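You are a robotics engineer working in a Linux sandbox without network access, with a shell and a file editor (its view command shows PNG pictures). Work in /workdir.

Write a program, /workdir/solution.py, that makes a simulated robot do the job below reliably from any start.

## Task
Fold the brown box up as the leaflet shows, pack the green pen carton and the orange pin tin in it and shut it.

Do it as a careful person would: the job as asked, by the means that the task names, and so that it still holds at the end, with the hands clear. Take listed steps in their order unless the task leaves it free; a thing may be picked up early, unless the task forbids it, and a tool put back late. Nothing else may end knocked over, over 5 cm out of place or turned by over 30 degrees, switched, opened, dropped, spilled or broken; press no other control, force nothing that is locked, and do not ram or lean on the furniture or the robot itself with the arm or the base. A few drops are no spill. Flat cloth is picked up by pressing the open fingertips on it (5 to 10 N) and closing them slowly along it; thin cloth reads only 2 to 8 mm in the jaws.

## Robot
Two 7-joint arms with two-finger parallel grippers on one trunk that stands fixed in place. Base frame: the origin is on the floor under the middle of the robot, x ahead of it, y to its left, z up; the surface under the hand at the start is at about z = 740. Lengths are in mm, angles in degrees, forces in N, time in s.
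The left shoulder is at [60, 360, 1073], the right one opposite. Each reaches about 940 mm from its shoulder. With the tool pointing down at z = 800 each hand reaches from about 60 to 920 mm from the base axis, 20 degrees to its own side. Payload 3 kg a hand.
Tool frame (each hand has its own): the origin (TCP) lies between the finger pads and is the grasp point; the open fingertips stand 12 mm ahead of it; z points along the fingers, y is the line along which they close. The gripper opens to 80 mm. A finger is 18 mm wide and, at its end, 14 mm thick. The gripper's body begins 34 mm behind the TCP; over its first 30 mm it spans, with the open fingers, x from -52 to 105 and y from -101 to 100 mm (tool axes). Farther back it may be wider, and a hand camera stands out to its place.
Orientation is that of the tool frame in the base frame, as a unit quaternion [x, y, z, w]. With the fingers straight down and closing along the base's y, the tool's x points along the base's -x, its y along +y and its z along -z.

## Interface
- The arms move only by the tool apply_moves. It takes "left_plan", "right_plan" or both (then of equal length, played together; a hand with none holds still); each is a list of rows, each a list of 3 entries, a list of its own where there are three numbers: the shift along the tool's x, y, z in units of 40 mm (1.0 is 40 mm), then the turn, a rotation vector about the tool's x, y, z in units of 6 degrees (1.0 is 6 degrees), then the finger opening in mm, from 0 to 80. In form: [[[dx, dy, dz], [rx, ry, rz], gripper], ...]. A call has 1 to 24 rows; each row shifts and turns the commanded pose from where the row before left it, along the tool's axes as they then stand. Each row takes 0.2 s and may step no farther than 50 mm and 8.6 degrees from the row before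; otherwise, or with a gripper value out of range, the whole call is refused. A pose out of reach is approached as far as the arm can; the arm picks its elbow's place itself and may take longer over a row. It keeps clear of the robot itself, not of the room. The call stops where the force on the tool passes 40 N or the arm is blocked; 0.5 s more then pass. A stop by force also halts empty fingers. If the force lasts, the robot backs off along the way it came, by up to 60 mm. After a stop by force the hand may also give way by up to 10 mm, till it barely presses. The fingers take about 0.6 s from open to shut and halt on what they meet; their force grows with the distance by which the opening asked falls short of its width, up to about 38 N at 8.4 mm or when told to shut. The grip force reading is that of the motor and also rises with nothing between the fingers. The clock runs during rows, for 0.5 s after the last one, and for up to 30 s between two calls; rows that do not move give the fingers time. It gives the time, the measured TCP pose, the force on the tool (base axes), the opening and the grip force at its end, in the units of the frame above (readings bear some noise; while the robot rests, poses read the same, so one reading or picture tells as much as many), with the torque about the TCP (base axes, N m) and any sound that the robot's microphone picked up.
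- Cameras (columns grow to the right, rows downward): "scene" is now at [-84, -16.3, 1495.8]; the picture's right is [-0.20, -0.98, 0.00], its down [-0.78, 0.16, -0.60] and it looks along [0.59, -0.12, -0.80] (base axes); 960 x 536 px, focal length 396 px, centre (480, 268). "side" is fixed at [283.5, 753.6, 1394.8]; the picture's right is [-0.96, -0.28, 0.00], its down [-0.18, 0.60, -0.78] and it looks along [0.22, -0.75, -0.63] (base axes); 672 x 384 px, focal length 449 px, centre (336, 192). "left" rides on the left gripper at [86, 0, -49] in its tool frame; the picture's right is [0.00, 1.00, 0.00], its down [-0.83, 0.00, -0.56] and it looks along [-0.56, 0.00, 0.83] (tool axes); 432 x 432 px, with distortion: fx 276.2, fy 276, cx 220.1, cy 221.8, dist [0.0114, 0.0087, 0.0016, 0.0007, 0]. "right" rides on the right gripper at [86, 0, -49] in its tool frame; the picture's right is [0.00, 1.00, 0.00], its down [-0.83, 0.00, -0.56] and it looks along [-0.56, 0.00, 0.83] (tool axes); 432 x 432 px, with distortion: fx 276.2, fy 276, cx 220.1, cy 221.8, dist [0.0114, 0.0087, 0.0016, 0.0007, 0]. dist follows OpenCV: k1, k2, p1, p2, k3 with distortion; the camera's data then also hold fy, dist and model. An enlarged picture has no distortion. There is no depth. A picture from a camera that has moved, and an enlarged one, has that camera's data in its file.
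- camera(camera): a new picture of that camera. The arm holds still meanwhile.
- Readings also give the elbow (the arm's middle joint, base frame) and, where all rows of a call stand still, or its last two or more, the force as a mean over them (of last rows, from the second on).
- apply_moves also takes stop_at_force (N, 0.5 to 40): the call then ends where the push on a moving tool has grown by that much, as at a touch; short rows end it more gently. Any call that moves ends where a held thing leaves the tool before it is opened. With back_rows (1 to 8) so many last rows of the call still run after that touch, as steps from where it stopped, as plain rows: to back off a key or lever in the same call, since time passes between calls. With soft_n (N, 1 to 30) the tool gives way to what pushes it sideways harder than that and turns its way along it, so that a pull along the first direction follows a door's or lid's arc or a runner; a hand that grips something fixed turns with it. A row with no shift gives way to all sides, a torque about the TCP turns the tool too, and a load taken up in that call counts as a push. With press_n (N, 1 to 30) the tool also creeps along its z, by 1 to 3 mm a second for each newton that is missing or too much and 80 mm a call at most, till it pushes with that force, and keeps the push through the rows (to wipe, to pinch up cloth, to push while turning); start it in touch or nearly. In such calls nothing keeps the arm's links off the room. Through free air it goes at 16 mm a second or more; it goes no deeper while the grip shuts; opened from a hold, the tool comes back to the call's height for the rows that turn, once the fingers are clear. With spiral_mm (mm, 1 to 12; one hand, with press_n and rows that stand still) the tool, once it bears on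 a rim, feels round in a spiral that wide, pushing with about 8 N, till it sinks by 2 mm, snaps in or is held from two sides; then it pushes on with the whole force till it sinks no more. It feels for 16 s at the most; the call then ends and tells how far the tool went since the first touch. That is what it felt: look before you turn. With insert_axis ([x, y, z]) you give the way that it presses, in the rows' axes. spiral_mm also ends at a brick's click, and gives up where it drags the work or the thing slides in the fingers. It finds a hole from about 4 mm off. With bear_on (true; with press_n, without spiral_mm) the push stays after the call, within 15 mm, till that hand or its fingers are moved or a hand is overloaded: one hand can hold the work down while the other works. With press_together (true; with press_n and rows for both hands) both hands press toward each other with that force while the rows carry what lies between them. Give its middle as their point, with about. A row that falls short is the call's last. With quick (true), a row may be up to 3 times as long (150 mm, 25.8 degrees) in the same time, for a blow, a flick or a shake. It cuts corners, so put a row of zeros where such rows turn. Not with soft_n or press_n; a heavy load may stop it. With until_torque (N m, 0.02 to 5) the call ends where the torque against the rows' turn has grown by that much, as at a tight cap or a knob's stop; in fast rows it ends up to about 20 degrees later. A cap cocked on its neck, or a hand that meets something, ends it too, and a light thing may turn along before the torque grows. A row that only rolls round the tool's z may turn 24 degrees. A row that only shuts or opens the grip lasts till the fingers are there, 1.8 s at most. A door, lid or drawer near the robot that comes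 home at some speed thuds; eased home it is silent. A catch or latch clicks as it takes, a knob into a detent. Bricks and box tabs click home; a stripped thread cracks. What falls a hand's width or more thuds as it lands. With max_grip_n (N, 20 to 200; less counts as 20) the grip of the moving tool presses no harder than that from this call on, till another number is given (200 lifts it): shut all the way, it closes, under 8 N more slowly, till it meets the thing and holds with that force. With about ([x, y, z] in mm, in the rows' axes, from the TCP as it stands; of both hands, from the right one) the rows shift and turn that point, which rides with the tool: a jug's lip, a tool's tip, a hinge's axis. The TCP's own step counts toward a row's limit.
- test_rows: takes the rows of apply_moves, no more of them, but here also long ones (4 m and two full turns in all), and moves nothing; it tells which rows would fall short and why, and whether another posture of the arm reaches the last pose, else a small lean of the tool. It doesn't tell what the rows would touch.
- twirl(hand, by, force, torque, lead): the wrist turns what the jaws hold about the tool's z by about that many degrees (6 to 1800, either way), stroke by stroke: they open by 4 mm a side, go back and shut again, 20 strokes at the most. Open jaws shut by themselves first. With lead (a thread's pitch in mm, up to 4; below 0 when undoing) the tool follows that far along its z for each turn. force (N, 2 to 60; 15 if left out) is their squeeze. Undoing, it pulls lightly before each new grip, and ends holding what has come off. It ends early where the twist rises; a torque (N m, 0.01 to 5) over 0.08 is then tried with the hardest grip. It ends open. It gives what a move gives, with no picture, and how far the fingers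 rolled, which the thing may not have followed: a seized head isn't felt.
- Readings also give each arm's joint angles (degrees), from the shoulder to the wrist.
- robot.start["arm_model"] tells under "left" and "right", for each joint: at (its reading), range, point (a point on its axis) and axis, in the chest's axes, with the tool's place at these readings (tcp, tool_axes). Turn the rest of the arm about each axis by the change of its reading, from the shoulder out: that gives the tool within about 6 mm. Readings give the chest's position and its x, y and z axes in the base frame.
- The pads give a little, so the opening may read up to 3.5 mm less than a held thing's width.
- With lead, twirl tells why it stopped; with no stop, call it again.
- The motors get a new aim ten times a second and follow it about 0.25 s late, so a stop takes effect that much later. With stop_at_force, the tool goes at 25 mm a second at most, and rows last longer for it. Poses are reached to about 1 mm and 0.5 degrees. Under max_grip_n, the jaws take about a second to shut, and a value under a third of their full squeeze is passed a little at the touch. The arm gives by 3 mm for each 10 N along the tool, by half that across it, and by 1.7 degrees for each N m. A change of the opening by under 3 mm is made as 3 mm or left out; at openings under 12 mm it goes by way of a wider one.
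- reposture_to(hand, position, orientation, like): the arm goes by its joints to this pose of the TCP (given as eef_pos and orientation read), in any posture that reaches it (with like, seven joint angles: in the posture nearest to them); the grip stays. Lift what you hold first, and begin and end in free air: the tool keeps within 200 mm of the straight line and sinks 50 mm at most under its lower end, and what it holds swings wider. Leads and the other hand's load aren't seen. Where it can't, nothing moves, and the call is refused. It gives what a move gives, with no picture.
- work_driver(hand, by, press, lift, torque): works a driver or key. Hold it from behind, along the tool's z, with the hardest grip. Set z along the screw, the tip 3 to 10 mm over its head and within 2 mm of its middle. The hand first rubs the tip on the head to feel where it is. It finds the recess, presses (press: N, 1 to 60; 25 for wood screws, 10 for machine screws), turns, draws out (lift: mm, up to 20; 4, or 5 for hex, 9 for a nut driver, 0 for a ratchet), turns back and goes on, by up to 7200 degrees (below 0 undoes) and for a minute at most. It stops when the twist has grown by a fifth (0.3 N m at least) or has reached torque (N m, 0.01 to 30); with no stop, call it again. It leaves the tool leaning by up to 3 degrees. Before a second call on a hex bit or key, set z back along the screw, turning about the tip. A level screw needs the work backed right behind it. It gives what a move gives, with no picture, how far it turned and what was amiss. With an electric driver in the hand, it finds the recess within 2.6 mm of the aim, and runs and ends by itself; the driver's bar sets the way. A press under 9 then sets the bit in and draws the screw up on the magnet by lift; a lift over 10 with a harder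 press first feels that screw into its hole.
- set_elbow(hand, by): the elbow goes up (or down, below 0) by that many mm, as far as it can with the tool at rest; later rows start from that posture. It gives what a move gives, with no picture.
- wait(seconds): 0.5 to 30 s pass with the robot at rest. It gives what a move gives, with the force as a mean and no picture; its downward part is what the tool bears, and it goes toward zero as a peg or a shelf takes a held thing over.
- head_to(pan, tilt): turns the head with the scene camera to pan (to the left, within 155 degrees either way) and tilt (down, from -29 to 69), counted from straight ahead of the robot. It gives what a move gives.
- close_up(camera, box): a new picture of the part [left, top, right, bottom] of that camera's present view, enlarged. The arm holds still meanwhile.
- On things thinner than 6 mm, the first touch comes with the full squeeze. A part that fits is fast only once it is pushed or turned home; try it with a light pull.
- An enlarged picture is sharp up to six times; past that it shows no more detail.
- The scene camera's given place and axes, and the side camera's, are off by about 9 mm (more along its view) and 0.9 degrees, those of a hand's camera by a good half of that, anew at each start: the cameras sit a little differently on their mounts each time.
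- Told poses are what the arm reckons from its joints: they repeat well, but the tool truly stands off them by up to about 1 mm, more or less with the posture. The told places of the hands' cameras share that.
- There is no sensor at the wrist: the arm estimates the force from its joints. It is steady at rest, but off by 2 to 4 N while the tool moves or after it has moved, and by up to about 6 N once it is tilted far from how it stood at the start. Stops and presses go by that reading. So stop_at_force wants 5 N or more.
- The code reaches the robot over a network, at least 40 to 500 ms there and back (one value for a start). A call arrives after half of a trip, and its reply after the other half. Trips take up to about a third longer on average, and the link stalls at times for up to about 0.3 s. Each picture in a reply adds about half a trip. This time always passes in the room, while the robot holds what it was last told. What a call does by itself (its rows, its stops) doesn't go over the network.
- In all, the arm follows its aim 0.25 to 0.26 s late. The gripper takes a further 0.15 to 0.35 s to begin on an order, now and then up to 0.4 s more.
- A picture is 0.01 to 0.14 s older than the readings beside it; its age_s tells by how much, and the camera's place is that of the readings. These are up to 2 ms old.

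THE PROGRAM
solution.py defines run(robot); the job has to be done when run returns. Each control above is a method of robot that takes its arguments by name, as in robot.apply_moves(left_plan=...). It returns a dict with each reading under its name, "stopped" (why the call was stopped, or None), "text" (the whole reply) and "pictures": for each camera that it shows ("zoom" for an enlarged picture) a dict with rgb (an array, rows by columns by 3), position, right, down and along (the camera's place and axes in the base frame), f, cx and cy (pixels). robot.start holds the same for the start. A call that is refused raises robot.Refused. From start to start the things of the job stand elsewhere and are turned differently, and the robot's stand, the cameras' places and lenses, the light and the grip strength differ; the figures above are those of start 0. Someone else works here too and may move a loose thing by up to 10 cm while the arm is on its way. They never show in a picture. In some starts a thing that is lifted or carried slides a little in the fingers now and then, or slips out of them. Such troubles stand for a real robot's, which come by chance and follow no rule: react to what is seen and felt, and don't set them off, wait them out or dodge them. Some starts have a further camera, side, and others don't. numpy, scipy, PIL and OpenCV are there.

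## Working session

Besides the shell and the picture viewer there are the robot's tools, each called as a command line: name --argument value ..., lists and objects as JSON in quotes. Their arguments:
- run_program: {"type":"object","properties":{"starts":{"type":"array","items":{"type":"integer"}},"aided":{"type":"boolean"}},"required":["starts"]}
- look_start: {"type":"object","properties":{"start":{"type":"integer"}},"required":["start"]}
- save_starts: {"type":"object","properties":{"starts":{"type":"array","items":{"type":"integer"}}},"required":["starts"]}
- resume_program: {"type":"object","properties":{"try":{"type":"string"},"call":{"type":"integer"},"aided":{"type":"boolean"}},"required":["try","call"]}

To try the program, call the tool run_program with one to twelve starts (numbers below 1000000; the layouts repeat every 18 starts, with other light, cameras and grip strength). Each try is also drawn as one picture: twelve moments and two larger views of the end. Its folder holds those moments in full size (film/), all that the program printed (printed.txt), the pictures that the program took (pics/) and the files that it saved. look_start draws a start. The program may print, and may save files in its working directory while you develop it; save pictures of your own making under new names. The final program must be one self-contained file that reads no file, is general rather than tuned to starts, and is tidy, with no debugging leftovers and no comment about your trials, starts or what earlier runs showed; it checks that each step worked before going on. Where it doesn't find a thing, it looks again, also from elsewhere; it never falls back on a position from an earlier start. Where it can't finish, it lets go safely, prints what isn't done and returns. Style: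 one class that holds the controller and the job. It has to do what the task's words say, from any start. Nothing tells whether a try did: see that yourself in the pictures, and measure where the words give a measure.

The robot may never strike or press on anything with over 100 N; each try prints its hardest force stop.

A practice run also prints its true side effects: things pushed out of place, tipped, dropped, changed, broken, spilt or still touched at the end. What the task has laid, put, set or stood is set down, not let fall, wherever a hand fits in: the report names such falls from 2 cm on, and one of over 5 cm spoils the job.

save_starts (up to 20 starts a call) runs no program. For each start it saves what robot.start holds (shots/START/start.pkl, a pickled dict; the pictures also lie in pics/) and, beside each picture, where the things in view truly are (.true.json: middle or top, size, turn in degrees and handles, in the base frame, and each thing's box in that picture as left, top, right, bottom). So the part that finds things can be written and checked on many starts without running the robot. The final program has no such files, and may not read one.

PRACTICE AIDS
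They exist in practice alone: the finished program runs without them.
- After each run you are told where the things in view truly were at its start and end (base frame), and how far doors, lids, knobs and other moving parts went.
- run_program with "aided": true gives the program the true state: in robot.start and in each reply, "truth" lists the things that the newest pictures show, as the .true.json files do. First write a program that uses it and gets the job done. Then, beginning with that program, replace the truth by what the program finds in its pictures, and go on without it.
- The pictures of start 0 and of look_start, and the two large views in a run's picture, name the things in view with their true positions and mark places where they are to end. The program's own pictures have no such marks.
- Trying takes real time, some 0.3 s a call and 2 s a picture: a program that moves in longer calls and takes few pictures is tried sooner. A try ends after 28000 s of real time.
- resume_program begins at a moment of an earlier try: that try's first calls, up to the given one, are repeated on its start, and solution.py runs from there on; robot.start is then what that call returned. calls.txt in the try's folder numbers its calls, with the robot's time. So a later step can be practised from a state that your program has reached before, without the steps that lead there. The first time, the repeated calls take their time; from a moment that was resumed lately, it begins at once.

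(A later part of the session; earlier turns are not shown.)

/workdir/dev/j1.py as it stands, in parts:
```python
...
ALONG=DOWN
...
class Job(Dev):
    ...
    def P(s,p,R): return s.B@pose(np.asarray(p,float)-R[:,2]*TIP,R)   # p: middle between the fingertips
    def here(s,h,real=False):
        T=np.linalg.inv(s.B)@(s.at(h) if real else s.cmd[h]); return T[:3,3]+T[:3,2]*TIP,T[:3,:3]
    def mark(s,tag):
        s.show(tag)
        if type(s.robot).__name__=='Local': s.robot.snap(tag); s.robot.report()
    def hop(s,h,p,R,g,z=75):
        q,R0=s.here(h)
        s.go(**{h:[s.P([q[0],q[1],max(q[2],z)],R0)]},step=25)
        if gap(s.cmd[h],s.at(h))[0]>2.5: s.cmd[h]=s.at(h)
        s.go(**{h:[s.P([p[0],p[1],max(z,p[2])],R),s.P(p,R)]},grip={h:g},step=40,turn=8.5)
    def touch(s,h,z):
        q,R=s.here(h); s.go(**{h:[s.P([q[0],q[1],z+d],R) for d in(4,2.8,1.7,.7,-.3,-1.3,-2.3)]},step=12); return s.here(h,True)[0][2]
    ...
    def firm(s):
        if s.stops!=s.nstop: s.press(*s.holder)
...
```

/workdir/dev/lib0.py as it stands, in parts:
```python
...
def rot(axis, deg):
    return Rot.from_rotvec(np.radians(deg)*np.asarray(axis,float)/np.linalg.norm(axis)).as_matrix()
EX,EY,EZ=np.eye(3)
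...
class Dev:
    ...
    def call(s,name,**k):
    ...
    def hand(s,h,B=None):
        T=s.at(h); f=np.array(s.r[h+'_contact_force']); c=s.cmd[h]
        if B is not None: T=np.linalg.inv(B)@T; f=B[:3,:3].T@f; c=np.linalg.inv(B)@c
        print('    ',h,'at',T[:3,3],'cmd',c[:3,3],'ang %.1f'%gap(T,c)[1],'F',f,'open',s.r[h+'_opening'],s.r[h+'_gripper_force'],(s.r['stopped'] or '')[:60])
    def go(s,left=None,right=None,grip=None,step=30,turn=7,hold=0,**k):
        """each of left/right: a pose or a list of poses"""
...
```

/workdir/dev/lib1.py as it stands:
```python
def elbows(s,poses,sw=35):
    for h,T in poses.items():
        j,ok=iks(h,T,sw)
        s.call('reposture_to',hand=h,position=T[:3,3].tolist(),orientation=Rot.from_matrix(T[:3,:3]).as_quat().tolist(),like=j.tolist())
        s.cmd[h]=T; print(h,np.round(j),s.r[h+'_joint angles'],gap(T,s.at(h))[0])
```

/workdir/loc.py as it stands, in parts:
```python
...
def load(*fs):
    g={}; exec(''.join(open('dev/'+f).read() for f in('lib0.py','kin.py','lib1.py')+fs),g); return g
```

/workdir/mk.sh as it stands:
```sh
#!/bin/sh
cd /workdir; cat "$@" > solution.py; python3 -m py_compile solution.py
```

```bash
cd /workdir; cat dev/j1.py; cat dev/r1.py; cat dev/r5.py; cat dev/kin.py
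```

```text
ACROSS={'left':rot(EZ,-90)@DOWN,'right':rot(EZ,90)@DOWN}
ALONG=DOWN
TIP=12.3
class Job(Dev):
    def sync(s): s.B=s.frame()
    def P(s,p,R): return s.B@pose(np.asarray(p,float)-R[:,2]*TIP,R)   # p: middle between the fingertips
    def here(s,h,real=False):
        T=np.linalg.inv(s.B)@(s.at(h) if real else s.cmd[h]); return T[:3,3]+T[:3,2]*TIP,T[:3,:3]
    def mark(s,tag):
        s.show(tag)
        if type(s.robot).__name__=='Local': s.robot.snap(tag); s.robot.report()
    def hop(s,h,p,R,g,z=75):
        q,R0=s.here(h)
        s.go(**{h:[s.P([q[0],q[1],max(q[2],z)],R0)]},step=25)
        if gap(s.cmd[h],s.at(h))[0]>2.5: s.cmd[h]=s.at(h)
        s.go(**{h:[s.P([p[0],p[1],max(z,p[2])],R),s.P(p,R)]},grip={h:g},step=40,turn=8.5)
    def touch(s,h,z):
        q,R=s.here(h); s.go(**{h:[s.P([q[0],q[1],z+d],R) for d in(4,2.8,1.7,.7,-.3,-1.3,-2.3)]},step=12); return s.here(h,True)[0][2]
    def press(s,h,z=3,by=6.5):
        for _ in range(3):
            zc=s.touch(h,z); q,R=s.here(h)
            if not s.r['stopped'] and not s.go(**{h:s.P([q[0],q[1],zc-by],R)},step=1.2)['stopped']: s.holder=(h,z,by); s.nstop=s.stops; return
    def firm(s):
        if s.stops!=s.nstop: s.press(*s.holder)
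    def hold(s,h,x,y,R,g=80,z=3,by=6.5):
        s.hop(h,[x,y,z+8],R,g); s.press(h,z,by)
    def lift(s,h,pivot,out,length,R,lead,top=40,tilt=-2,spin=.25,name=None,want=5.3):
        pivot=np.array([*pivot,1.5]); out=np.array(out,float); ax=np.cross(out,EZ); R0=rot(ax,tilt)@R
        c=pivot+out*(length+5+lead)
        for attempt in range(4):
            s.sync(); c[2]=8; s.hop(h,c,R0,0,z=40); c[2]=s.touch(h,.6)-.1; s.firm()
            aim=c-out*(5+1.5*want); s.go(**{h:[s.P(c,R0),s.P(aim,R0)]},step=2)
            for _ in range(2):
                lag=(s.here(h,True)[0]-aim)@out
                if lag>want*.8 or s.r['stopped']: break
                aim=aim-out*min(6,1.5*(want-lag)); s.go(**{h:s.P(aim,R0)},step=2)
            if s.r['stopped']: s.hand(h,s.B); continue
            lag=(s.here(h,True)[0]-aim)@out; r=length-lag
            path=[s.P(aim-out*(lead+r)+rot(ax,t)@out*r+rot(ax,spin*t)@out*lead,rot(ax,spin*t)@R0) for t in(1.5,3,5,8,*range(12,top+1,4))]
            s.go(**{h:path},hold=2); kept=np.linalg.norm(s.here(h,True)[0]-s.here(h)[0])
            print('   z %.1f lag %.1f over %.1f kept %.1f'%(c[2],lag,(c-aim)@out-5,kept),end=''); s.show()
            q,R1=s.here(h); s.go(**{h:[s.P(q+rot(ax,top)@out*(lag+5),R1),s.P([c[0],c[1],q[2]+5],R0)]},step=8)
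            if kept>want*.45: s.sync(); return
        raise RuntimeError('no lift')
    def arc(s,pivot,out,length,angles,R,lead,depth=12,preload=2):
        pivot=np.array([*pivot,1.5]); out=np.array(out,float); res=[]; a0=angles[0]
        for a in angles:
            t=np.radians(a); u=out*np.cos(t)+EZ*np.sin(t); n=-out*np.sin(t)+EZ*np.cos(t)
            e=pivot+u*(length-preload*(a<60))-1.5*n
            e=e-depth*(EZ if a<90 else u); e[2]=max(e[2],3+(a-a0)*.65 if a<60 else 0)
            res.append(s.P(e+out*lead,R))
        return res
    def fold(s,h,pivot,out,length,R,lead,top,g=0,dwell=5):
        out=np.array(out,float)
        s.hop(h,np.array([*pivot,3])+out*(length+6+lead),R,g,z=30)
        s.go(**{h:s.arc(pivot,out,length,list(range(6,top,7))+[top],R,lead)},step=8); s.hand(h,s.B); s.call('wait',seconds=dwell); s.mark('over')
        s.go(**{h:s.arc(pivot,out,length,list(range(top,65,-12)),R,lead,preload=0)},step=14)
    def sides(s):
        R=ACROSS['right']
        elbows(s,dict(left=s.P([50,150,150],ALONG),right=s.P([-155,-100,150],R)))
        for k in(-1,1):
            s.hop('right',[160*k,-130,80],R,0); s.hold('left',-52*k,95,ALONG)
            s.lift('right',[k*91.5,20],k*EX,55.2,R,14.5,name='left side' if k<0 else 'right side'); s.sync()
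            s.fold('right',[k*91.5,-55],k*EX,55.2,R,14.5,148); s.hop('right',[k*120,-130,85],R,0); s.mark('side')
    def ear(s,h,k,m,R,z=17):
        # x inward from the ear's hinge, y toward the tray's middle; pad: place of the outer finger's pad
        at=lambda pad,y,g,R=R,z=27:s.P([k*(91.5-pad-g/2),m*(78.3-y),z],R)
        Rt=rot(EY,3*k)@R
        s.hop(h,[k*(91.5+26-35),m*(78.3+42),z],Rt,70)
        s.go(**{h:[at(x,y,70,Rt,z) for x,y in[(0,-42),(18,-42),(34,-34),(42,-20),(42,-10)]]},step=10); s.mark('ear half')
        s.go(**{h:[at(x,y,70) for x,y in[(20,-40),(0,-74),(-42,-74),(-42,-30),(-38,0),(-36,12)]]},step=14); s.mark('ear round')
        s.go(**{h:at(-12,20,36)},grip={h:36},step=4); s.go(**{h:at(-2,24,19)},grip={h:19},step=4); s.call('wait',seconds=4); s.mark('ear over')
        s.go(**{h:at(-3,24,40)},grip={h:40},step=7); s.go(**{h:at(-4,24,70)},grip={h:70},step=8); s.go(**{h:[at(-12,24,70),at(-12,24,70,z=80)]},step=25); s.sync()
    def front_ears(s):
        s.hold('left',0,148,ALONG)
        for k in(-1,1): s.ear('right',k,-1,ACROSS['right']); s.mark('ear')

    def front_wall(s):
        s.hop('right',[0,-200,90],ALONG,0)
        s.lift('right',[0,-81.5],-EY,114.8,ALONG,14.5,top=28,want=3.2); s.sync()
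    def roll(s,X=0):
        def lead(y,z,t,g):
            R=rot(EX,t); return s.P(np.array([X,y,z])-R@EY*(g/2+14.5),R@ALONG)
        def cage(y,z,t,g):
            R=rot(EX,t); return s.P(np.array([X,y,z])+R@EY*g/2,R@ALONG)
        s.hop('right',[X,-201-14.5,3],ALONG,0,z=30)
        polar=lambda r,a,t:lead(-81.5-r*np.cos(np.radians(a)),1.5+r*np.sin(np.radians(a)),t,0)
        for w in[[(114,1,0),(110,8,0),(104,18,6),(96,30,14)],[(88,45,20),(82,60,22)],[(80,75,22),(80,88,22)]]:
            s.go(right=[polar(*p) for p in w],step=8); s.mark('up')
        s.call('wait',seconds=4)
        s.go(right=lead(-76,88,24,42),grip={'right':42},step=3); s.mark('open')
        for p in[(-58,86,24),(-52,70,24)]: s.go(right=lead(*p,42),step=8); s.mark('over')
        s.go(right=[cage(-100,42,24,42),cage(-85,44,24,42)],step=5); s.mark('wall up')
        for y,z,t,g in[(-84,36,20,42),(-84,28,13,38),(-84,23,6,29),(-84,22,0,20),(-84,22,0,11),(-84,22,0,0)]:
            s.go(right=cage(y,z,t,max(g,10)),grip={'right':g},step=3,turn=2,hold=2); s.mark('g %d'%g); s.hand('right',s.B)
        s.go(grip={'right':24},hold=3); s.hop('right',[X,-79,85],ALONG,24); s.mark('rolled')
def run(robot):
    s=Job(robot); s.sync(); s.sides(); s.front_ears(); s.front_wall(); s.roll()
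def run(robot):
    s=Job(robot); s.sync(); s.hop('left',[0,148,30],ALONG,80,z=30); s.hold('left',0,148,ALONG); s.front_wall(); s.roll()
    s.hop('left',[0,250,150],ALONG,80); s.hop('right',[-30,-70,130],ALONG,80); s.call('camera',camera='right'); s.show()
DH=[(0,0,333),(0,-90,0),(0,90,316),(82.5,90,0),(-82.5,-90,384),(0,90,0),(88,90,0)]
LIM=np.array([[-164,164],[-99,99],[-164,164],[6,174],[-164,164],[-33,179],[-209,119.]])
SG=np.array([1,1,1,-1,1,-1,1.]); OF=np.array([0,0,0,0,0,180,45.])
MIR=np.diag([1,-1,1,1.])
TOOL=pose([0,0,207],rot(EZ,135))
def links(h,j):
    T=pose([60,-360,740],np.eye(3)); out=[]
    for (a,al,d),q in zip(DH,np.radians(SG*j+OF)):
        ca,sa=np.cos(np.radians(al)),np.sin(np.radians(al)); c,s=np.cos(q),np.sin(q)
        T=T@np.array([[c,-s,0,a],[s*ca,c*ca,-sa,-sa*d],[s*sa,c*sa,ca,ca*d],[0,0,0,1]]); out.append(T)
    out.append(T@TOOL)
    if h=='left': out=[MIR@T for T in out]
    return out
def fk(h,j):
    T=links(h,j)[-1]
    return T@MIR if h=='left' else T
# capsules: link, a, b, radius
CAPS={'l4':(3,[0,0,0],[-82,110,0],62),'fore':(4,[0,0,-260],[0,10,-190],58),'br':(4,[0,45,-170],[0,80,-30],38),'disc':(4,[0,45,0],[0,80,0],50),
 'l6':(5,[0,0,-5],[0,0,15],46),'l6b':(5,[0,0,10],[80,10,0],44),'m7':(5,[88,-20,0],[88,45,0],44),'l7':(7,[0,0,-150],[0,0,-120],44),'pil':(7,[0,0,-128],[0,-60,-128],28),
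 'h1':(7,[0,-80,-56],[0,80,-56],24),'h2':(7,[0,-72,-85],[0,72,-85],32),'blk':(7,[-38,0,-56],[-38,0,-85],18),'cam':(7,[93,0,-59],[93,0,-59.1],21),'stalk':(7,[90,0,-65],[30,0,-105],8),'fin':(7,[0,0,0],[0,0,-30],17)}
def caps(h,j):
    Ls=links(h,j); A=[];Bs=[];R=[]
    for l,a,b,r in CAPS.values():
        A.append(Ls[l][:3,:3]@a+Ls[l][:3,3]);Bs.append(Ls[l][:3,:3]@b+Ls[l][:3,3]);R.append(r)
    return np.array(A),np.array(Bs),np.array(R)
def segdist(A,B,C,D):
    A,B=A[:,None],B[:,None];u=B-A;v=D-C;w=A-C
    a=(u*u).sum(-1);b=(u*v).sum(-1);c=(v*v).sum(-1);d=(u*w).sum(-1);e=(v*w).sum(-1)
    s=np.clip((b*e-c*d)/np.maximum(a*c-b*b,1e-9),0,1);t=np.clip((b*s+e)/c,0,1);s=np.clip((b*t-d)/a,0,1)
    return np.linalg.norm(w+u*s[...,None]-v*t[...,None],axis=-1)
def clear(jl,jr):
    A,B,R=caps('left',jl);C,D,S=caps('right',jr)
    M=segdist(A,B,C,D)-R[:,None]-S; i,k=np.unravel_index(M.argmin(),M.shape); N=list(CAPS)
    return M.min(),N[i],N[k]
def jac(h,j):
    Ls=links(h,j);p=Ls[-1][:3,3];sg=SG*(-1 if h=='left' else 1)
    Z=np.array([L[:3,2]*s for L,s in zip(Ls[:7],sg)]);O=np.array([L[:3,3] for L in Ls[:7]])
    return np.vstack([np.cross(Z,p-O).T/300,Z.T])
def ik(h,T,j,it=30):
    j=np.array(j,float)
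    for _ in range(it):
        F=fk(h,j);e=np.r_[(T[:3,3]-F[:3,3])/300,Rot.from_matrix(T[:3,:3]@F[:3,:3].T).as_rotvec()]
        if np.abs(e).max()<3e-4: return j,True
        J=jac(h,j);d=J.T@np.linalg.solve(J@J.T+1e-4*np.eye(6),e);d*=min(1,.3/np.abs(d).max())
        j=np.clip(j+np.degrees(d),LIM[:,0],LIM[:,1])
    return j,False
def ik3(h,T,j3,j0=None):
    p=T[:3,3]; az=np.degrees(np.arctan2((p[1]+360) if h=='right' else (360-p[1]),p[0]-60))
    x=T[:3,0]; yaw=np.degrees(np.arctan2(-x[1],-x[0]))*(1 if h=='right' else -1); yaw=(yaw+70)%360-70
    j=np.array([az,30,0,130,0,25,az-yaw]) if j0 is None else np.array(j0,float)
    j,ok=ik(h,T,j)
    for _ in range(60):
        e=j3-j[2]
        if abs(e)<.5: break
        n=np.linalg.svd(jac(h,j))[2][-1]; n*=np.sign(n[2]*e)
        j,ok=ik(h,T,np.clip(j+n*min(6,abs(e)/max(abs(n[2]),.2)),LIM[:,0],LIM[:,1]))
    return j,ok
def swivel(h,j):
    Ls=links('right',j); S,E,W=Ls[1][:3,3],Ls[3][:3,3],Ls[4][:3,3]
    d=(W-S)/np.linalg.norm(W-S); out=np.cross(d,EZ); out/=np.linalg.norm(out); up=np.cross(out,d)
    return np.degrees(np.arctan2((E-S)@out,(E-S)@up))
def iks(h,T,sw,j0=None):
    p=T[:3,3]; az=np.degrees(np.arctan2((p[1]+360) if h=='right' else (360-p[1]),p[0]-60))
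    x=T[:3,0]; yaw=np.degrees(np.arctan2(-x[1],-x[0]))*(1 if h=='right' else -1); yaw=(yaw+70)%360-70
    j=np.array([az-30,45,40,120,-40,35,az-yaw+25]) if j0 is None else np.array(j0,float)
    for _ in range(60):
        F=fk(h,j);s0=swivel(h,j);e=np.r_[(T[:3,3]-F[:3,3])/300,Rot.from_matrix(T[:3,:3]@F[:3,:3].T).as_rotvec(),np.radians(sw-s0)*.3]
        if np.abs(e).max()<3e-4: return j,True
        g=np.array([swivel(h,j+d*.01)-s0 for d in np.eye(7)[:4]]+[0,0,0])*100*.3
        J=np.vstack([jac(h,j),g]);d=J.T@np.linalg.solve(J@J.T+1e-4*np.eye(7),e);d*=min(1,.25/np.abs(d).max())
        j=np.clip(j+np.degrees(d),LIM[:,0],LIM[:,1])
    return j,False
```

```bash
cd /workdir; cat sim.py; cat loc.py; cat t1.py; cat t4.py; cat mont.py
```

```text
"""Own rough model of the blank and two floating hands, for designing motions."""
import numpy as np, mujoco, cv2
from scipy.spatial.transform import Rotation as Rot
from scipy.spatial import ConvexHull
exec(open('/workdir/dev/lib0.py').read().split('class Dev')[0]); exec(open('/workdir/dev/kin.py').read())
def rect(x0,x1,y0,y1): return [(x0,y0),(x1,y0),(x1,y1),(x0,y1)]
PAN={'floor':(None,None,None,0,[rect(-91.5,91.5,-73,81.5),rect(-91.5,91.5,-81.5,-77.5),rect(-32.5,32.5,-77.5,-73),rect(69,91.5,-77.5,-73),rect(-91.5,-69,-77.5,-73)]),
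 'front wall':('floor',(0,-81.5),(-1,0),186,[rect(-93,93,-136.6,-81.5)]),
 'wall top':('front wall',(0,-136.6),(-1,0),178,[rect(-89,89,-143.4,-136.6)]),
 'inner wall':('wall top',(0,-143.4),(-1,0),174,[rect(-87,87,-196.3,-143.4),rect(34,68,-199.3,-196.3),rect(-68,-34,-199.3,-196.3)]),
 'back wall':('floor',(0,81.5),(1,0),183,[rect(-91.5,91.5,81.5,136.6)]),
 'lid':('back wall',(0,136.6),(1,0),174,[rect(-87,87,136.6,289.7)]),
 'lid flap':('lid',(0,289.7),(1,0),164,[[(-82,289.7),(82,289.7),(70.5,335.5),(-70.5,335.5)]])}
for n,g in(('left',-1),('right',1)):
    PAN[n+' side']=('floor',(g*91.5,0),(0,-g),157,[rect(g*91.5,g*146.7,-78.3,78.3)])
    for m,k in(('front',-1),('back',1)):
        PAN[f'{n} {m} ear']=(n+' side',(g*120,k*78.3),(k,0),70,[[(g*x,k*y) for x,y in[(94.5,78.3),(145,78.3),(145,117),(135,137),(94.5,137)]]])
    PAN[n+' lid wing']=('lid',(g*87,200),(0,-g),139,[[(g*x,y) for x,y in[(87,142),(100,145),(112,152),(123,164),(130,178),(134.5,193),(134.5,263),(87,281)]]])
def boxv(x0,x1,y0,y1,z0,z1): return [(x,y,z) for x in(x0,x1) for y in(y0,y1) for z in(z0,z1)]
HAND={'body':boxv(-21,21,-100,100,-34,-35)+boxv(-32,32,-101,101,-60,-100),'blk':boxv(-52,-30,-15,15,-44,-95),
 'cam':[(89,y,-41.5) for y in(-13,13)]+[(105,y,-61) for y in(-13,13)]+[(68,y,-56) for y in(-13,13)]+[(84,y,-76) for y in(-13,13)],
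 'wrist':[(44*np.cos(a),44*np.sin(a),z) for a in np.arange(8)*np.pi/4 for z in(-100,-230)]}
FING={'tip':boxv(-8.75,8.75,0,14.5,-5,12.3),'shank':boxv(-8.75,8.75,1.5,14.5,-5,-5.1)+boxv(-10.5,10.5,4,26,-33,-34)}
class Refused(Exception): pass
class Local:
    Refused=Refused
    def __init__(s,x=500,y=80,yaw=0,mu=.5,muf=.9,mut=.5,k=1.2,angles=None,kin=True,goods=((402,-190,144),(562,-185,0)),latch=True):
        s.meshes={}; s.kin=kin; s.latch=latch
        def geom(name,V,**a):
            V=np.array(V,float)/1000; V=V[ConvexHull(V).vertices]; s.meshes[name]=V
            lo,hi=V.min(0),V.max(0); at=' '.join(f'{k}="{v}"' for k,v in a.items())
            if len(V)==8 and all(np.all((np.abs(V[:,i]-lo[i])<1e-9)|(np.abs(V[:,i]-hi[i])<1e-9)) for i in range(3)):
                return f'<geom name="{name}" type="box" pos="{" ".join(map(str,(lo+hi)/2))}" size="{" ".join(map(str,(hi-lo)/2))}" {at}/>'
            assets.append(f'<mesh name="{name}" vertex="{" ".join(map(str,V.ravel()))}"/>'); return f'<geom name="{name}" type="mesh" mesh="{name}" {at}/>'
        assets=[]
        def body(n):
            par,pv,ax,L,polys=PAN[n]
            t=f'<body name="{n}"'+(f' pos="{x/1000} {y/1000} .7415" euler="0 0 {yaw}"><freejoint/>' if par is None else f'><joint name="{n}" pos="{pv[0]/1000} {pv[1]/1000} 0" axis="{ax[0]} {ax[1]} 0" range="-100 172" stiffness="{k*L/1000}" damping="{k*L/1000*.03}" armature="2e-5" frictionloss="1e-5" solreffriction=".002 1" solimpfriction=".9999 .9999 .001"/>')
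            for i,p in enumerate(polys): t+=geom(f'{n}:{i}',[(a,b,z) for a,b in p for z in(-1.5,1.5)],density=165,friction=f'{mu} 0 0')
            return t+''.join(body(c) for c in PAN if PAN[c][0]==n)+'</body>'
        w=body('floor'); act=''; eq=''
        s.cmd={'left':pose([533,156,980],DOWN),'right':pose([535,-237,1013],DOWN)}
        s.j={'left':np.array([16.2,1.2,7.1,131.6,-.1,47.1,23.7]),'right':np.array([9.1,-5.6,5.3,134.3,.7,51.3,14.])}
        for h in HANDS:
            w+=f'<body name="{h}" gravcomp="1" pos="{" ".join(map(str,s.cmd[h][:3,3]/1000))}" quat="0 0 1 0"><freejoint name="{h}"/><inertial pos="0 0 0" mass="3" diaginertia=".03 .03 .03"/>'
            for n,V in HAND.items(): w+=geom(f'{h}/{n}',V,friction=f'{muf} 0 0')
            for f,g in(('p',1),('m',-1)):
                w+=f'<body gravcomp="1"><joint name="{h}{f}" type="slide" axis="0 {g} 0" range="0 .04" damping="150" armature="1"/>'
                for n,V in FING.items(): w+=geom(f'{h}/{n}{f}',np.array(V)*[1,g,1],mass=.02,friction=f'{muf} 0 0',contype=2 if h=='left' else 4,conaffinity=5 if h=='left' else 3)
                w+='</body>'; act+=f'<position joint="{h}{f}" kp="9000" forcerange="-35 35"/>'
            w+='</body>'; eq+=f'<joint joint1="{h}p" joint2="{h}m" solref=".004 1"/>'
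        for (n,V,m),(gx,gy,ga) in zip((('green pen carton',boxv(-70,70,-21,21,-9,9),.04),('orange pin tin',[(27*np.cos(a),27*np.sin(a),z) for a in np.arange(16)*np.pi/8 for z in(-9,9)],.04)),goods):
            w+=f'<body name="{n}" pos="{gx/1000} {gy/1000} .749" euler="0 0 {ga}"><freejoint/>'+geom(n,V,mass=m,friction='.5 0 0')+'</body>'
        xml=f'<mujoco><option timestep=".001" integrator="implicitfast" cone="elliptic" impratio="10"/><default><geom solref=".004 1" solimp=".95 .99 .001"/></default><asset>{"".join(assets)}</asset><worldbody><geom name="table" type="plane" size="2 2 .1" pos="0 0 .74" friction="{mut} 0 0"/>{w}</worldbody><actuator>{act}</actuator><equality>{eq}</equality></mujoco>'
        s.m=m=mujoco.MjModel.from_xml_string(xml); s.d=d=mujoco.MjData(m)
        s.names=[n for n in PAN if n!='floor']; s.qa=np.array([m.joint(n).qposadr[0] for n in s.names]); s.da=np.array([m.joint(n).dofadr[0] for n in s.names]); s.k0=np.array([m.joint(n).stiffness[0] for n in s.names])
        for n,a in (angles or {}).items(): d.qpos[m.joint(n).qposadr[0]]=np.radians(a); m.qpos_spring[m.joint(n).qposadr[0]]=np.radians(a)/1.113
        s.grip={h:80. for h in HANDS}; s.aim=dict(s.cmd); s.F={h:np.zeros(3) for h in HANDS}
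        for h in HANDS: d.qpos[m.joint(h+'p').qposadr[0]]=d.qpos[m.joint(h+'m').qposadr[0]]=.04
        s.hb={h:(m.body(h).id,m.joint(h).qposadr[0],m.joint(h).dofadr[0]) for h in HANDS}
        s.gb={n:m.geom(n).bodyid[0] for n in s.meshes}; s.hull={n:ConvexHull(V) for n,V in s.meshes.items()}
        s.frames=[]; s.touch={}; s.minclear=(999,); s.warn=set(); s.clicked=False
        mujoco.mj_forward(m,d); s.run(.1); s.start=s.read()
    def at(s,h):
        q=s.d.qpos[s.hb[h][1]:][:7]; return pose(q[:3]*1000,Rot.from_quat(q[[4,5,6,3]]).as_matrix())
    def run(s,T,to=None,stop=None):
        m,d=s.m,s.d; n=int(round(T/.004)); A=dict(s.aim); to=to or {}
        W={h:Rot.from_matrix(A[h][:3,:3].T@to[h][:3,:3]).as_rotvec() if h in to else np.zeros(3) for h in HANDS}
        Q={h:Rot.from_matrix(A[h][:3,:3]).as_quat()[[3,0,1,2]] for h in HANDS}; e=np.zeros(3); f6=np.zeros(6)
        for i in range(n):
            u=(i+1)/n
            for k,h in enumerate(HANDS):
                b,qa,va=s.hb[h]; p=A[h][:3,3]+(to[h][:3,3]-A[h][:3,3])*u if h in to else A[h][:3,3]
                v=(to[h][:3,3]-A[h][:3,3])/1000/T if h in to else 0
                q=Q[h].copy(); mujoco.mju_quatIntegrate(q,W[h],u); mujoco.mju_subQuat(e,q,d.qpos[qa+3:qa+7])
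                F=2600*(p/1000-d.qpos[qa:qa+3]); s.F[h]=-F
                d.qfrc_applied[va:va+3]=F+150*(v-d.qvel[va:va+3]); d.qfrc_applied[va+3:va+6]=34*e+1.8*(W[h]/T-d.qvel[va+3:va+6])
                d.ctrl[2*k:2*k+2]+=np.clip(s.grip[h]/2000-d.ctrl[2*k],-.0003,.0003) if d.time>0 else .04
            mujoco.mj_step(m,d,4)
            a=np.degrees(d.qpos[s.qa]); r=np.degrees(m.qpos_spring[s.qa])
            for bound,tau in((8+.5*np.abs(a),.1),(5.3+.44*np.abs(a),3.)): r+=(np.clip(r,a-bound,a+bound)-r)*.004/tau
            m.qpos_spring[s.qa]=np.radians(r); m.dof_frictionloss[s.da]=s.k0*np.radians(np.abs(r))*.113+1e-5
            if s.latch and not s.clicked and np.all(np.abs(a[:3]-90)<[5,12,12]) and abs(a[:3].sum()-270)<4:
                s.clicked=True; print('   [tabs home]')
            if s.clicked:
                m.qpos_spring[s.qa[:3]]=np.pi/2
                for nm in s.names[:3]: m.joint(nm).stiffness[0]=3; m.joint(nm).damping[0]=.05
            if i%10==0:
                for c in range(d.ncon):
                    g=sorted(m.geom(x).name for x in d.contact[c].geom); t=[x for x in g if '/' in x]
                    if t and(len(t)==2 or 'tip' not in t[0]):
                        mujoco.mj_contactForce(m,d,c,f6); key=' x '.join(x.split(':')[0] for x in g); s.touch[key]=max(s.touch.get(key,0),round(float(f6[0]),1))
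            if any(np.linalg.norm(s.F[h]-(stop[1][h] if stop else 0))>(stop[0] if stop else 40) for h in to):
                for h in HANDS: s.aim[h]=s.cmd[h]=s.at(h)
                return True
        s.aim.update(to)
    def read(s,stopped=None):
        d,m=s.d,s.m; r={'t':d.time,'stopped':stopped,'text':stopped or '','pictures':{}}
        for h in HANDS:
            T=s.at(h); r.update({h+'_eef_pos':T[:3,3].round(1).tolist(),h+'_orientation':Rot.from_matrix(T[:3,:3]).as_quat().tolist(),h+'_contact_force':s.F[h].round(1).tolist(),h+'_opening':round(2000*d.qpos[m.joint(h+'p').qposadr[0]],1),h+'_gripper_force':round(-d.actuator_force[0 if h=='left' else 2],1),h+'_joint angles':s.j[h].round(1).tolist()})
        r['truth']=[]
        for n,b in(('brown box','floor'),('green pen carton',)*2,('orange pin tin',)*2):
            R=d.body(b).xmat.reshape(3,3); r['truth'].append(dict(name=n,centre=(d.body(b).xpos*1000).round().tolist(),yaw=round(np.degrees(np.arctan2(R[1,0],R[0,0]))),tilt=round(np.degrees(np.arccos(min(1,R[2,2]))))))
        r['truth']+=[dict(name='brown box '+n,now=round(float(np.degrees(d.qpos[a])),1)) for n,a in zip(s.names,s.qa)]
        return r
    def track(s):
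        if not s.kin: return
        for h in HANDS:
            s.j[h],ok=ik(h,s.cmd[h],s.j[h],8)
            if not ok: s.warn.add(h+' out of reach')
            mg=np.minimum(s.j[h]-LIM[:,0],LIM[:,1]-s.j[h])
            if mg.min()<4: s.warn.add(f'{h} joint {mg.argmin()+1} at limit')
        s.minclear=min(s.minclear,clear(s.j['left'],s.j['right']))
    def apply_moves(s,left_plan=None,right_plan=None,stop_at_force=None,**k):
        P={h:p for h,p in(('left',left_plan),('right',right_plan)) if p}; stop=(stop_at_force,dict(s.F)) if stop_at_force else None
        for i in range(len(next(iter(P.values())))):
            T=.2
            for h,p in P.items():
                sh,tu,g=p[i]; sh=np.array(sh)*40; assert np.linalg.norm(sh)<=50 and np.linalg.norm(tu)*6<=(24 if abs(tu[0])+abs(tu[1])+np.abs(sh).sum()<1e-3 else 8.6) and 0<=g<=80
                s.cmd[h]=s.cmd[h]@pose(sh,Rot.from_rotvec(np.array(tu)*6,degrees=True).as_matrix()); s.grip[h]=g
                if stop: T=max(T,np.linalg.norm(sh)/25)
            s.track()
            if s.run(T,{h:s.cmd[h] for h in P},stop): s.run(.5); return s.read('stopped: force')
            if s.film and int(s.d.time/s.film)>len(s.frames)-s.f0: s.snap()
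        s.run(.7); return s.read()
    film=0; f0=0
    def wait(s,seconds): s.run(seconds); return s.read()
    def reposture_to(s,hand,position,orientation,like=None):
        T=pose(position,Rot.from_quat(orientation).as_matrix()); s.cmd[hand]=T; s.run(2.5,{hand:T}); s.run(.5)
        s.j[hand]=ik(hand,T,like if like is not None else s.j[hand])[0]; return s.read()
    def report(s):
        if s.touch or s.warn or s.minclear[0]<15: print('      touches',s.touch,s.warn or '','clear %.0f'%s.minclear[0],*s.minclear[1:])
        s.touch={}; s.warn=set(); s.minclear=(999,)
    def snap(s,tag=''):
        d=s.d; fl=d.body('floor'); R=fl.xmat.reshape(3,3); B=pose(fl.xpos*1000,rot(EZ,np.degrees(np.arctan2(R[1,0],R[0,0])))); tris=[]
        for n,V in s.meshes.items():
            if 'wrist' in n: continue
            b=s.gb[n]; Rb=d.xmat[b].reshape(3,3); Wd=(V@Rb.T*1000+d.xpos[b]*1000-B[:3,3])@B[:3,:3]; H=s.hull[n]
            col=(200,150,150) if n.startswith('left/') else (150,150,210) if n.startswith('right/') else (60,140,40) if 'green' in n else (30,120,240) if 'orange' in n else (60,170,210) if 'ear' in n or 'wing' in n else (100,150,190)
            N=H.equations[:,:3]@Rb.T@B[:3,:3]
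            for t,nn in zip(H.simplices,N): tris.append((Wd[t],nn,col,'/' in n))
        s.frames.append((f'{d.time:.1f} {tag}',tris))
def draw(frames,file,views=((-125,35),),centre=(0,0,50),scale=.8,size=(330,250),cols=4):
    ims=[]
    for tag,tris in frames:
        for az,el in views:
            e=np.array([np.cos(np.radians(az))*np.cos(np.radians(el)),np.sin(np.radians(az))*np.cos(np.radians(el)),np.sin(np.radians(el))]); r=np.cross(EZ,e); r/=np.linalg.norm(r); u=np.cross(e,r)
            im=np.full((size[1],size[0],3),255,np.uint8); zb=np.full(im.shape[:2],-1e9); yy,xx=np.mgrid[:size[1],:size[0]]; hand=np.zeros_like(im); hz=zb.copy()
            for V,n,col,ish in tris:
                if n@e<.01: continue
                V=V-centre; P=np.c_[V@r*scale+size[0]/2,size[1]/2-V@u*scale]; mk=np.zeros(zb.shape,np.uint8); cv2.fillConvexPoly(mk,(P*8).astype(np.int32),1,shift=3); mk=mk>0
                z=np.clip((n@V[0]-(n@r)*(xx[mk]-size[0]/2)/scale-(n@u)*(size[1]/2-yy[mk])/scale)/(n@e),(V@e).min(),(V@e).max())
                Z,I=(hz,hand) if ish else (zb,im); w=z>Z[mk]; Z[yy[mk][w],xx[mk][w]]=z[w]; I[yy[mk][w],xx[mk][w]]=np.array(col)*(.65+.35*n@np.array([-.35,-.55,.75]))
            f=hz>zb; im[f]=(im[f]*.35+hand[f]*.65); cv2.putText(im,tag,(3,12),0,.4,(0,0,0)); im[-1]=0; im[:,-1]=0; ims.append(im)
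    ims+=[ims[0]*0]*(-len(ims)%cols)
    cv2.imwrite(file,np.vstack([np.hstack(ims[i:i+cols]) for i in range(0,len(ims),cols)]))
import sim,time,sys
def load(*fs):
    g={}; exec(''.join(open('dev/'+f).read() for f in('lib0.py','kin.py','lib1.py')+fs),g); return g
from loc import *
import sys,io,contextlib,numpy as np
from multiprocessing import Pool
g=load('j1.py')
def one(v):
    ls,rs,le,re,mu,dy,dz=v
    A={'left side':ls,'right side':rs,'left front ear':le,'right front ear':re,'inner wall':12,'wall top':5}
    o=io.StringIO()
    with contextlib.redirect_stdout(o):
        r=sim.Local(400,100,0,mut=.3,mu=mu,angles=A); s=g['Job'](r); s.sync(); g['elbows'](s,dict(left=s.P([45,150,150],g['ALONG']),right=s.P([0,-200,150],g['ALONG'])))
        s.hold('left',20,135,g['ALONG']); s.B[:3,3]+=[0,dy,dz]; s.roll()
    L=o.getvalue().split('\n')
    return v,[l for l in L if 'STOP' in l or 'wall up' in l or 'rolled' in l or 'body' in l],L
if __name__=='__main__':
    V=[(83,78,90,88,.5,0,0),(70,66,90,88,.5,0,0),(83,83,96,96,.3,3,0),(80,80,75,80,.5,-3,0),(83,78,90,88,.9,0,2),(83,78,90,88,.5,0,-2)]
    for i,(v,x,L) in enumerate(Pool(2).map(one,V)):
        if i==0: print('\n'.join(l for l in L[2:] if 'right at' not in l))
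        else: print(v,*x,sep='\n   ')
from loc import *
g=load('j1.py','r1.py'); r=sim.Local(493,136,8,mut=.3,mu=.3); g['run'](r); r.report()
import sys,glob
from PIL import Image
# mont.py [run] [glob] [cols] [width]
run=sys.argv[1] if len(sys.argv)>1 and sys.argv[1]!='-' else sorted(glob.glob('runs/*'))[-1].split('/')[-1]
pat=sys.argv[2] if len(sys.argv)>2 else 'pics/*.png'
cols=int(sys.argv[3]) if len(sys.argv)>3 else 3
w=int(sys.argv[4]) if len(sys.argv)>4 else 600
fs=[]
for p in pat.split(','): fs+=[f for f in sorted(glob.glob(f'runs/{run}*/{p}')) if '/000_' not in f]
ims=[Image.open(f).convert('RGB') for f in fs]
h=max(int(w*i.height/i.width) for i in ims); h=min(h,int(w*0.7)) if any(i.width>i.height for i in ims) else h
W=Image.new('RGB',(cols*w,h*((len(ims)+cols-1)//cols)))
for k,i in enumerate(ims):
    i.thumbnail((w,h)) if i.width>w or i.height>h else None
    W.paste(i,((k%cols)*w,(k//cols)*h))
W.save('m0.png'); print([f.split('/')[-1] for f in fs],W.size)
```

View /workdir/start0/pics/000_scene.png

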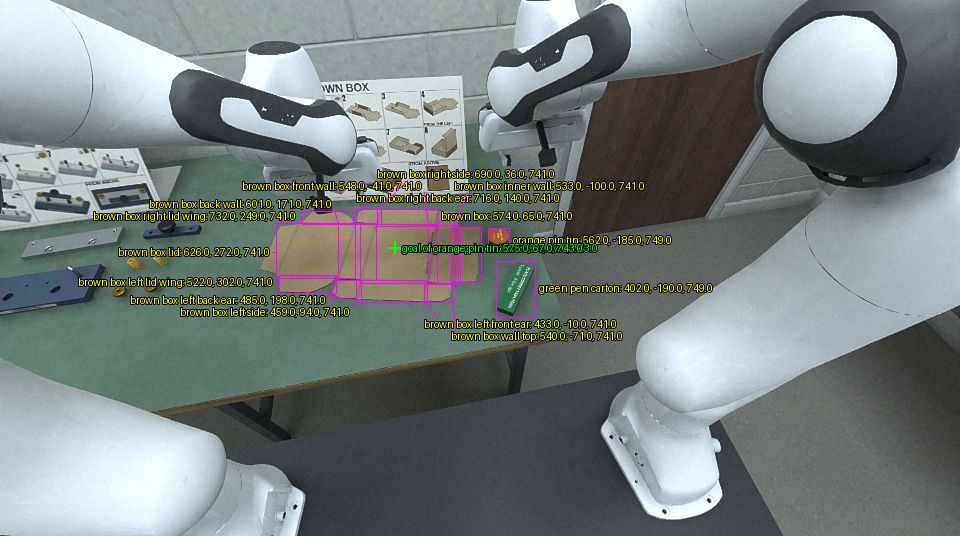

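```bash
cd /workdir; ls runs/035_start9 runs/034_start9 runs/034_start9/film; cat runs/034_start9/printed.txt | tail -50; ls pics | head -30
```

```text
runs/034_start9:
calls.txt
film
film.png
pics
printed.txt
solution.py

runs/034_start9/film:
00_101s.png
01_107s.png
02_116s.png
03_130s.png
04_139s.png
05_147s.png
06_156s.png
07_164s.png
08_174s.png
09_194s.png
10_205s.png
11_212s.png

runs/035_start9:
calls.txt
film
film.png
pics
printed.txt
solution.py
#3 t=178.3 curl 375,117 0.0 1 IW=70 WT=13 LBE=-8 FW=13 RFE=86 LFE=90
#4 t=180.9 caged 375,117 0.0 0 IW=102 WT=11 LBE=-8 FW=60 RFE=102 LFE=92 LS=84
#5 t=183.2 wall up 375,117 0.0 0 IW=92 WT=8 LBE=-8 FW=86 RFE=89 LFE=90 LS=84 RS=82
#6 t=185.2 g 42 375,117 0.0 0 IW=103 WT=9 LBE=-8 FW=90 RFE=90 LFE=90 LS=84 RS=82
     right at [  0.2 -69.7  54.7] cmd [  0.  -68.5  54.7] ang 0.3 F [-0.4 -0.2  3.4] open 42.0 0.3 
#7 t=187.1 g 38 375,117 0.0 0 IW=113 WT=13 LBE=-8 FW=90 RFE=90 LFE=90 LS=84 RS=83
     right at [  0.1 -67.8  46.6] cmd [  0.  -68.3  44.3] ang 0.5 F [-0.9  1.7  7.1] open 38.8 1.6 
#8 t=189.5 g 29 375,117 0.0 0 IW=116 WT=25 LBE=-8 FW=90 RFE=90 LFE=90 LS=85 RS=85
     right at [  0.3 -69.6  40.9] cmd [  0.  -70.9  36.7] ang 0.2 F [-3.5  3.9 12.6] open 31.2 9.7 
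#9 t=192.2 g 20 375,117 0.0 0 IW=121 WT=39 LBE=-8 FW=90 RFE=90 LFE=90 LS=87 RS=87
     right at [  0.6 -73.6  35.8] cmd [  0.  -74.   34.3] ang 0.3 F [-1.   1.3  5.2] open 21.0 6.9 
#10 t=193.7 g 11 375,116 0.0 0 IW=123 WT=47 LBE=-8 FW=90 RFE=90 LFE=90 LS=87 RS=87
     right at [ -0.2 -77.9  33.4] cmd [  0.  -78.5  34.3] ang 0.3 F [-0.5  3.9  0.5] open 14.0 9.7 
#11 t=195.5 g 11 375,116 0.0 0 IW=121 WT=53 LBE=-8 FW=90 RFE=90 LFE=90 LS=88 RS=88
     right at [  0.2 -79.   29.7] cmd [  0.  -78.5  27.3] ang 0.2 F [-1.7 -3.1  8.4] open 12.0 5.8 
#12 t=197.0 g 11 375,116 0.0 0 IW=120 WT=55 LBE=-8 FW=90 RFE=90 LFE=90 LS=88 RS=88
     right at [  0.6 -78.9  27.4] cmd [  0.  -78.5  23.3] ang 0.2 F [-0.4 -4.  13.8] open 12.0 4.6 
#13 t=198.4 g 11 375,116 0.0 0 IW=120 WT=56 LBE=-8 FW=90 RFE=90 LFE=90 LS=88 RS=88
     right at [  0.7 -78.8  27.2] cmd [  0.  -78.5  20.3] ang 0.3 F [-1.5 -5.5 19.1] open 12.0 5.1 
#14 t=199.9 g 0 375,116 0.0 0 IW=121 WT=59 LBE=-8 FW=90 RFE=90 LFE=90 LS=88 RS=88
     right at [  0.7 -80.1  26.8] cmd [  0.  -79.   20.3] ang 0.5 F [-4.8 -7.2 18.5] open 9.0 24.6 
#17 t=206.0 rolled 375,115 0.0 0 IW=72 WT=32 LBE=-8 FW=52 RFE=86 LFE=89 LS=84 RS?=88
#22 t=211.4  375,116 0.0 0 IW=72 WT=32 LBE?=-8 FW=52 RFE=86 LFE=89 LS=84 RS=82
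```

```bash
cd /workdir; python3 - <<'E'
import json,glob
f=sorted(glob.glob('shots/9/pics/*scene*.true.json'))[0]
d=json.load(open(f))
L=d if isinstance(d,list) else d.get('things',d)
for t in L:
    print(t)
E
cat > dev/j2.py <<'E'
class Job(Job):
    def lead(s,y,z,t,g,X=0):
        R=rot(EX,t); return s.P(np.array([X,y,z])-R@EY*(g/2+14.5),R@ALONG)
    def cage(s,y,z,t,g,X=0):
        R=rot(EX,t); return s.P(np.array([X,y,z])+R@EY*g/2,R@ALONG)
    def front_wall(s,want=3.4):
        h='right'; L=114.8
        s.hop(h,[0,-81.5-L-5-14.5,8],rot(EX,-2)@ALONG,0,z=40); z0=s.touch(h,.6)-.1; s.firm()
        aim=-81.5-L+1.5*want; s.go(right=[s.lead(-81.5-L-5,z0,-2,0),s.lead(aim,z0,-2,0)],step=2)
        for _ in range(2):
            lag=s.here(h)[0][1]-s.here(h,True)[0][1]
            if lag>want*.8 or s.r['stopped']: break
            aim+=min(6,1.5*(want-lag)); s.go(right=s.lead(aim,z0,-2,0),step=2)
        lag=s.here(h)[0][1]-s.here(h,True)[0][1]; print('lag',lag,'aim',aim,z0)
        polar=lambda r,a,t:s.lead(aim+(L-lag)-r*np.cos(np.radians(a)),z0+r*np.sin(np.radians(a)),t,0)
        r=L-lag
        for w in[(1,2,3,5,8,12,16,20),(24,28,32,36),(40,44,48,52)]:
            s.go(right=[polar(r,a,-2+a*.35) for a in w]); s.mark('a %d'%w[-1]); s.hand(h,s.B)
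    def roll(s):
        lead,cage=s.lead,s.cage
        polar=lambda r,a,t:lead(-81.5-r*np.cos(np.radians(a)),1.5+r*np.sin(np.radians(a)),t,0)
        for w in[[(100,57,20),(88,66,22)],[(80,78,22),(80,88,22)]]:
            s.go(right=[polar(*p) for p in w],step=8); s.mark('up'); s.hand('right',s.B)
        s.call('wait',seconds=4)
        s.go(right=lead(-76,84,24,42),grip={'right':42},step=3); s.mark('open'); s.hand('right',s.B)
        for p in[(-58,80,24),(-52,66,24)]: s.go(right=lead(*p,42),step=8); s.mark('over'); s.hand('right',s.B)
        s.go(right=[cage(-100,42,24,42),cage(-85,44,24,42)],step=5); s.mark('wall up')
        for y,z,t,g in[(-84,36,20,42),(-84,28,13,38),(-84,23,6,29),(-84,22,0,20),(-84,22,0,11),(-84,22,0,0)]:
            s.go(right=cage(y,z,t,max(g,10)),grip={'right':g},step=3,turn=2,hold=2); s.mark('g %d'%g); s.hand('right',s.B)
        s.go(grip={'right':24},hold=3); s.hop('right',[0,-79,85],ALONG,24); s.mark('rolled')
E
./mk.sh dev/lib0.py dev/kin.py dev/lib1.py dev/j1.py dev/j2.py dev/r5.py
```

```text
{'name': 'brown box', 'centre': [372.0, 118.0, 741.0], 'size': [183.0, 163.0, 3.0], 'yaw': 0.0, 'tilt': 0, 'foot_top_z': [740.0, 743.0], 'box': [362, 256, 429, 326]}
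{'name': 'green pen carton', 'centre': [333.0, -199.0, 749.0], 'size': [140.0, 42.0, 18.0], 'yaw': -70.0, 'tilt': 0, 'foot_top_z': [740.0, 758.0], 'box': [491, 266, 545, 303]}
{'name': 'brown box inside', 'top': [372.0, 120.0, 743.0], 'size': [156.0, 126.0], 'yaw': 0.0}
{'name': 'orange pin tin', 'centre': [494.0, -201.0, 749.0], 'size': [54.0, 54.0, 18.0], 'yaw': 127.0, 'tilt': 0, 'foot_top_z': [740.0, 758.0], 'box': [497, 227, 516, 245]}
{'name': 'brown box right back ear', 'centre': [491.0, 226.0, 741.0], 'handles': [[486.0, 249.0, 741.0]], 'moves': 'turns', 'axis': [1.0, 0.0, 0.0], 'pivot': [491.0, 197.0, 741.0], 'now': 0.0, 'shut_open': [90.0, 0.0], 'box': [343, 248, 366, 265]}
{'name': 'brown box right lid wing', 'centre': [480.0, 335.0, 741.0], 'handles': [[497.0, 348.0, 741.0]], 'moves': 'turns', 'axis': [0.0, -1.0, 0.0], 'pivot': [458.0, 332.0, 741.0], 'now': 0.0, 'shut_open': [90.0, 0.0], 'box': [288, 256, 341, 274]}
{'name': 'brown box right side', 'centre': [491.0, 119.0, 741.0], 'moves': 'turns', 'axis': [0.0, -1.0, 0.0], 'pivot': [463.0, 118.0, 741.0], 'now': 0.0, 'shut_open': [90.0, 0.0], 'box': [365, 241, 424, 263]}
{'name': 'brown box back wall', 'centre': [372.0, 228.0, 741.0], 'moves': 'turns', 'axis': [1.0, 0.0, 0.0], 'pivot': [372.0, 200.0, 741.0], 'now': -0.0, 'shut_open': [90.0, 0.0], 'box': [338, 263, 364, 329]}
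{'name': 'brown box lid', 'centre': [371.0, 332.0, 741.0], 'moves': 'turns', 'axis': [1.0, 0.0, 0.0], 'pivot': [372.0, 255.0, 741.0], 'now': 0.0, 'shut_open': [90.0, 0.0], 'box': [272, 267, 343, 336]}
{'name': 'brown box inner wall', 'centre': [372.0, -52.0, 741.0], 'handles': [[372.0, -71.0, 741.0]], 'moves': 'turns', 'axis': [-1.0, 0.0, 0.0], 'pivot': [372.0, -25.0, 741.0], 'now': -0.0, 'shut_open': [90.0, 0.0], 'box': [447, 252, 475, 311]}
{'name': 'brown box right front ear', 'centre': [491.0, 11.0, 741.0], 'handles': [[487.0, -12.0, 741.0]], 'moves': 'turns', 'axis': [-1.0, 0.0, 0.0], 'pivot': [492.0, 40.0, 741.0], 'now': -0.0, 'shut_open': [90.0, 0.0], 'box': [422, 240, 445, 255]}
{'name': 'brown box wall top', 'centre': [372.0, -22.0, 741.0], 'moves': 'turns', 'axis': [-1.0, 0.0, 0.0], 'pivot': [372.0, -18.0, 741.0], 'now': -0.0, 'shut_open': [90.0, 0.0], 'box': [444, 254, 454, 312]}
{'name': 'brown box front wall', 'centre': [372.0, 9.0, 741.0], 'moves': 'turns', 'axis': [-1.0, 0.0, 0.0], 'pivot': [372.0, 37.0, 741.0], 'now': -0.0, 'shut_open': [90.0, 0.0], 'box': [424, 253, 452, 316]}
{'name': 'brown box lid flap', 'centre': [371.0, 431.0, 741.0], 'handles': [[371.0, 447.0, 741.0]], 'moves': 'turns', 'axis': [1.0, 0.0, 0.0], 'pivot': [371.0, 408.0, 741.0], 'now': 0.0, 'shut_open': [90.0, 0.0], 'box': [254, 276, 284, 334]}
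{'name': 'box leaflet', 'centre': [820.0, 38.0, 873.0], 'size': [420.0, 193.0, 265.0], 'yaw': -81.0, 'tilt': 0, 'foot_top_z': [740.0, 1005.0], 'box': [325, 72, 485, 204]}
{'name': 'brown box left back ear', 'centre': [253.0, 226.0, 741.0], 'handles': [[263.0, 248.0, 741.0]], 'moves': 'turns', 'axis': [1.0, 0.0, 0.0], 'pivot': [252.0, 196.0, 741.0], 'now': 0.0, 'shut_open': [90.0, 0.0], 'box': [337, 326, 364, 348]}
```

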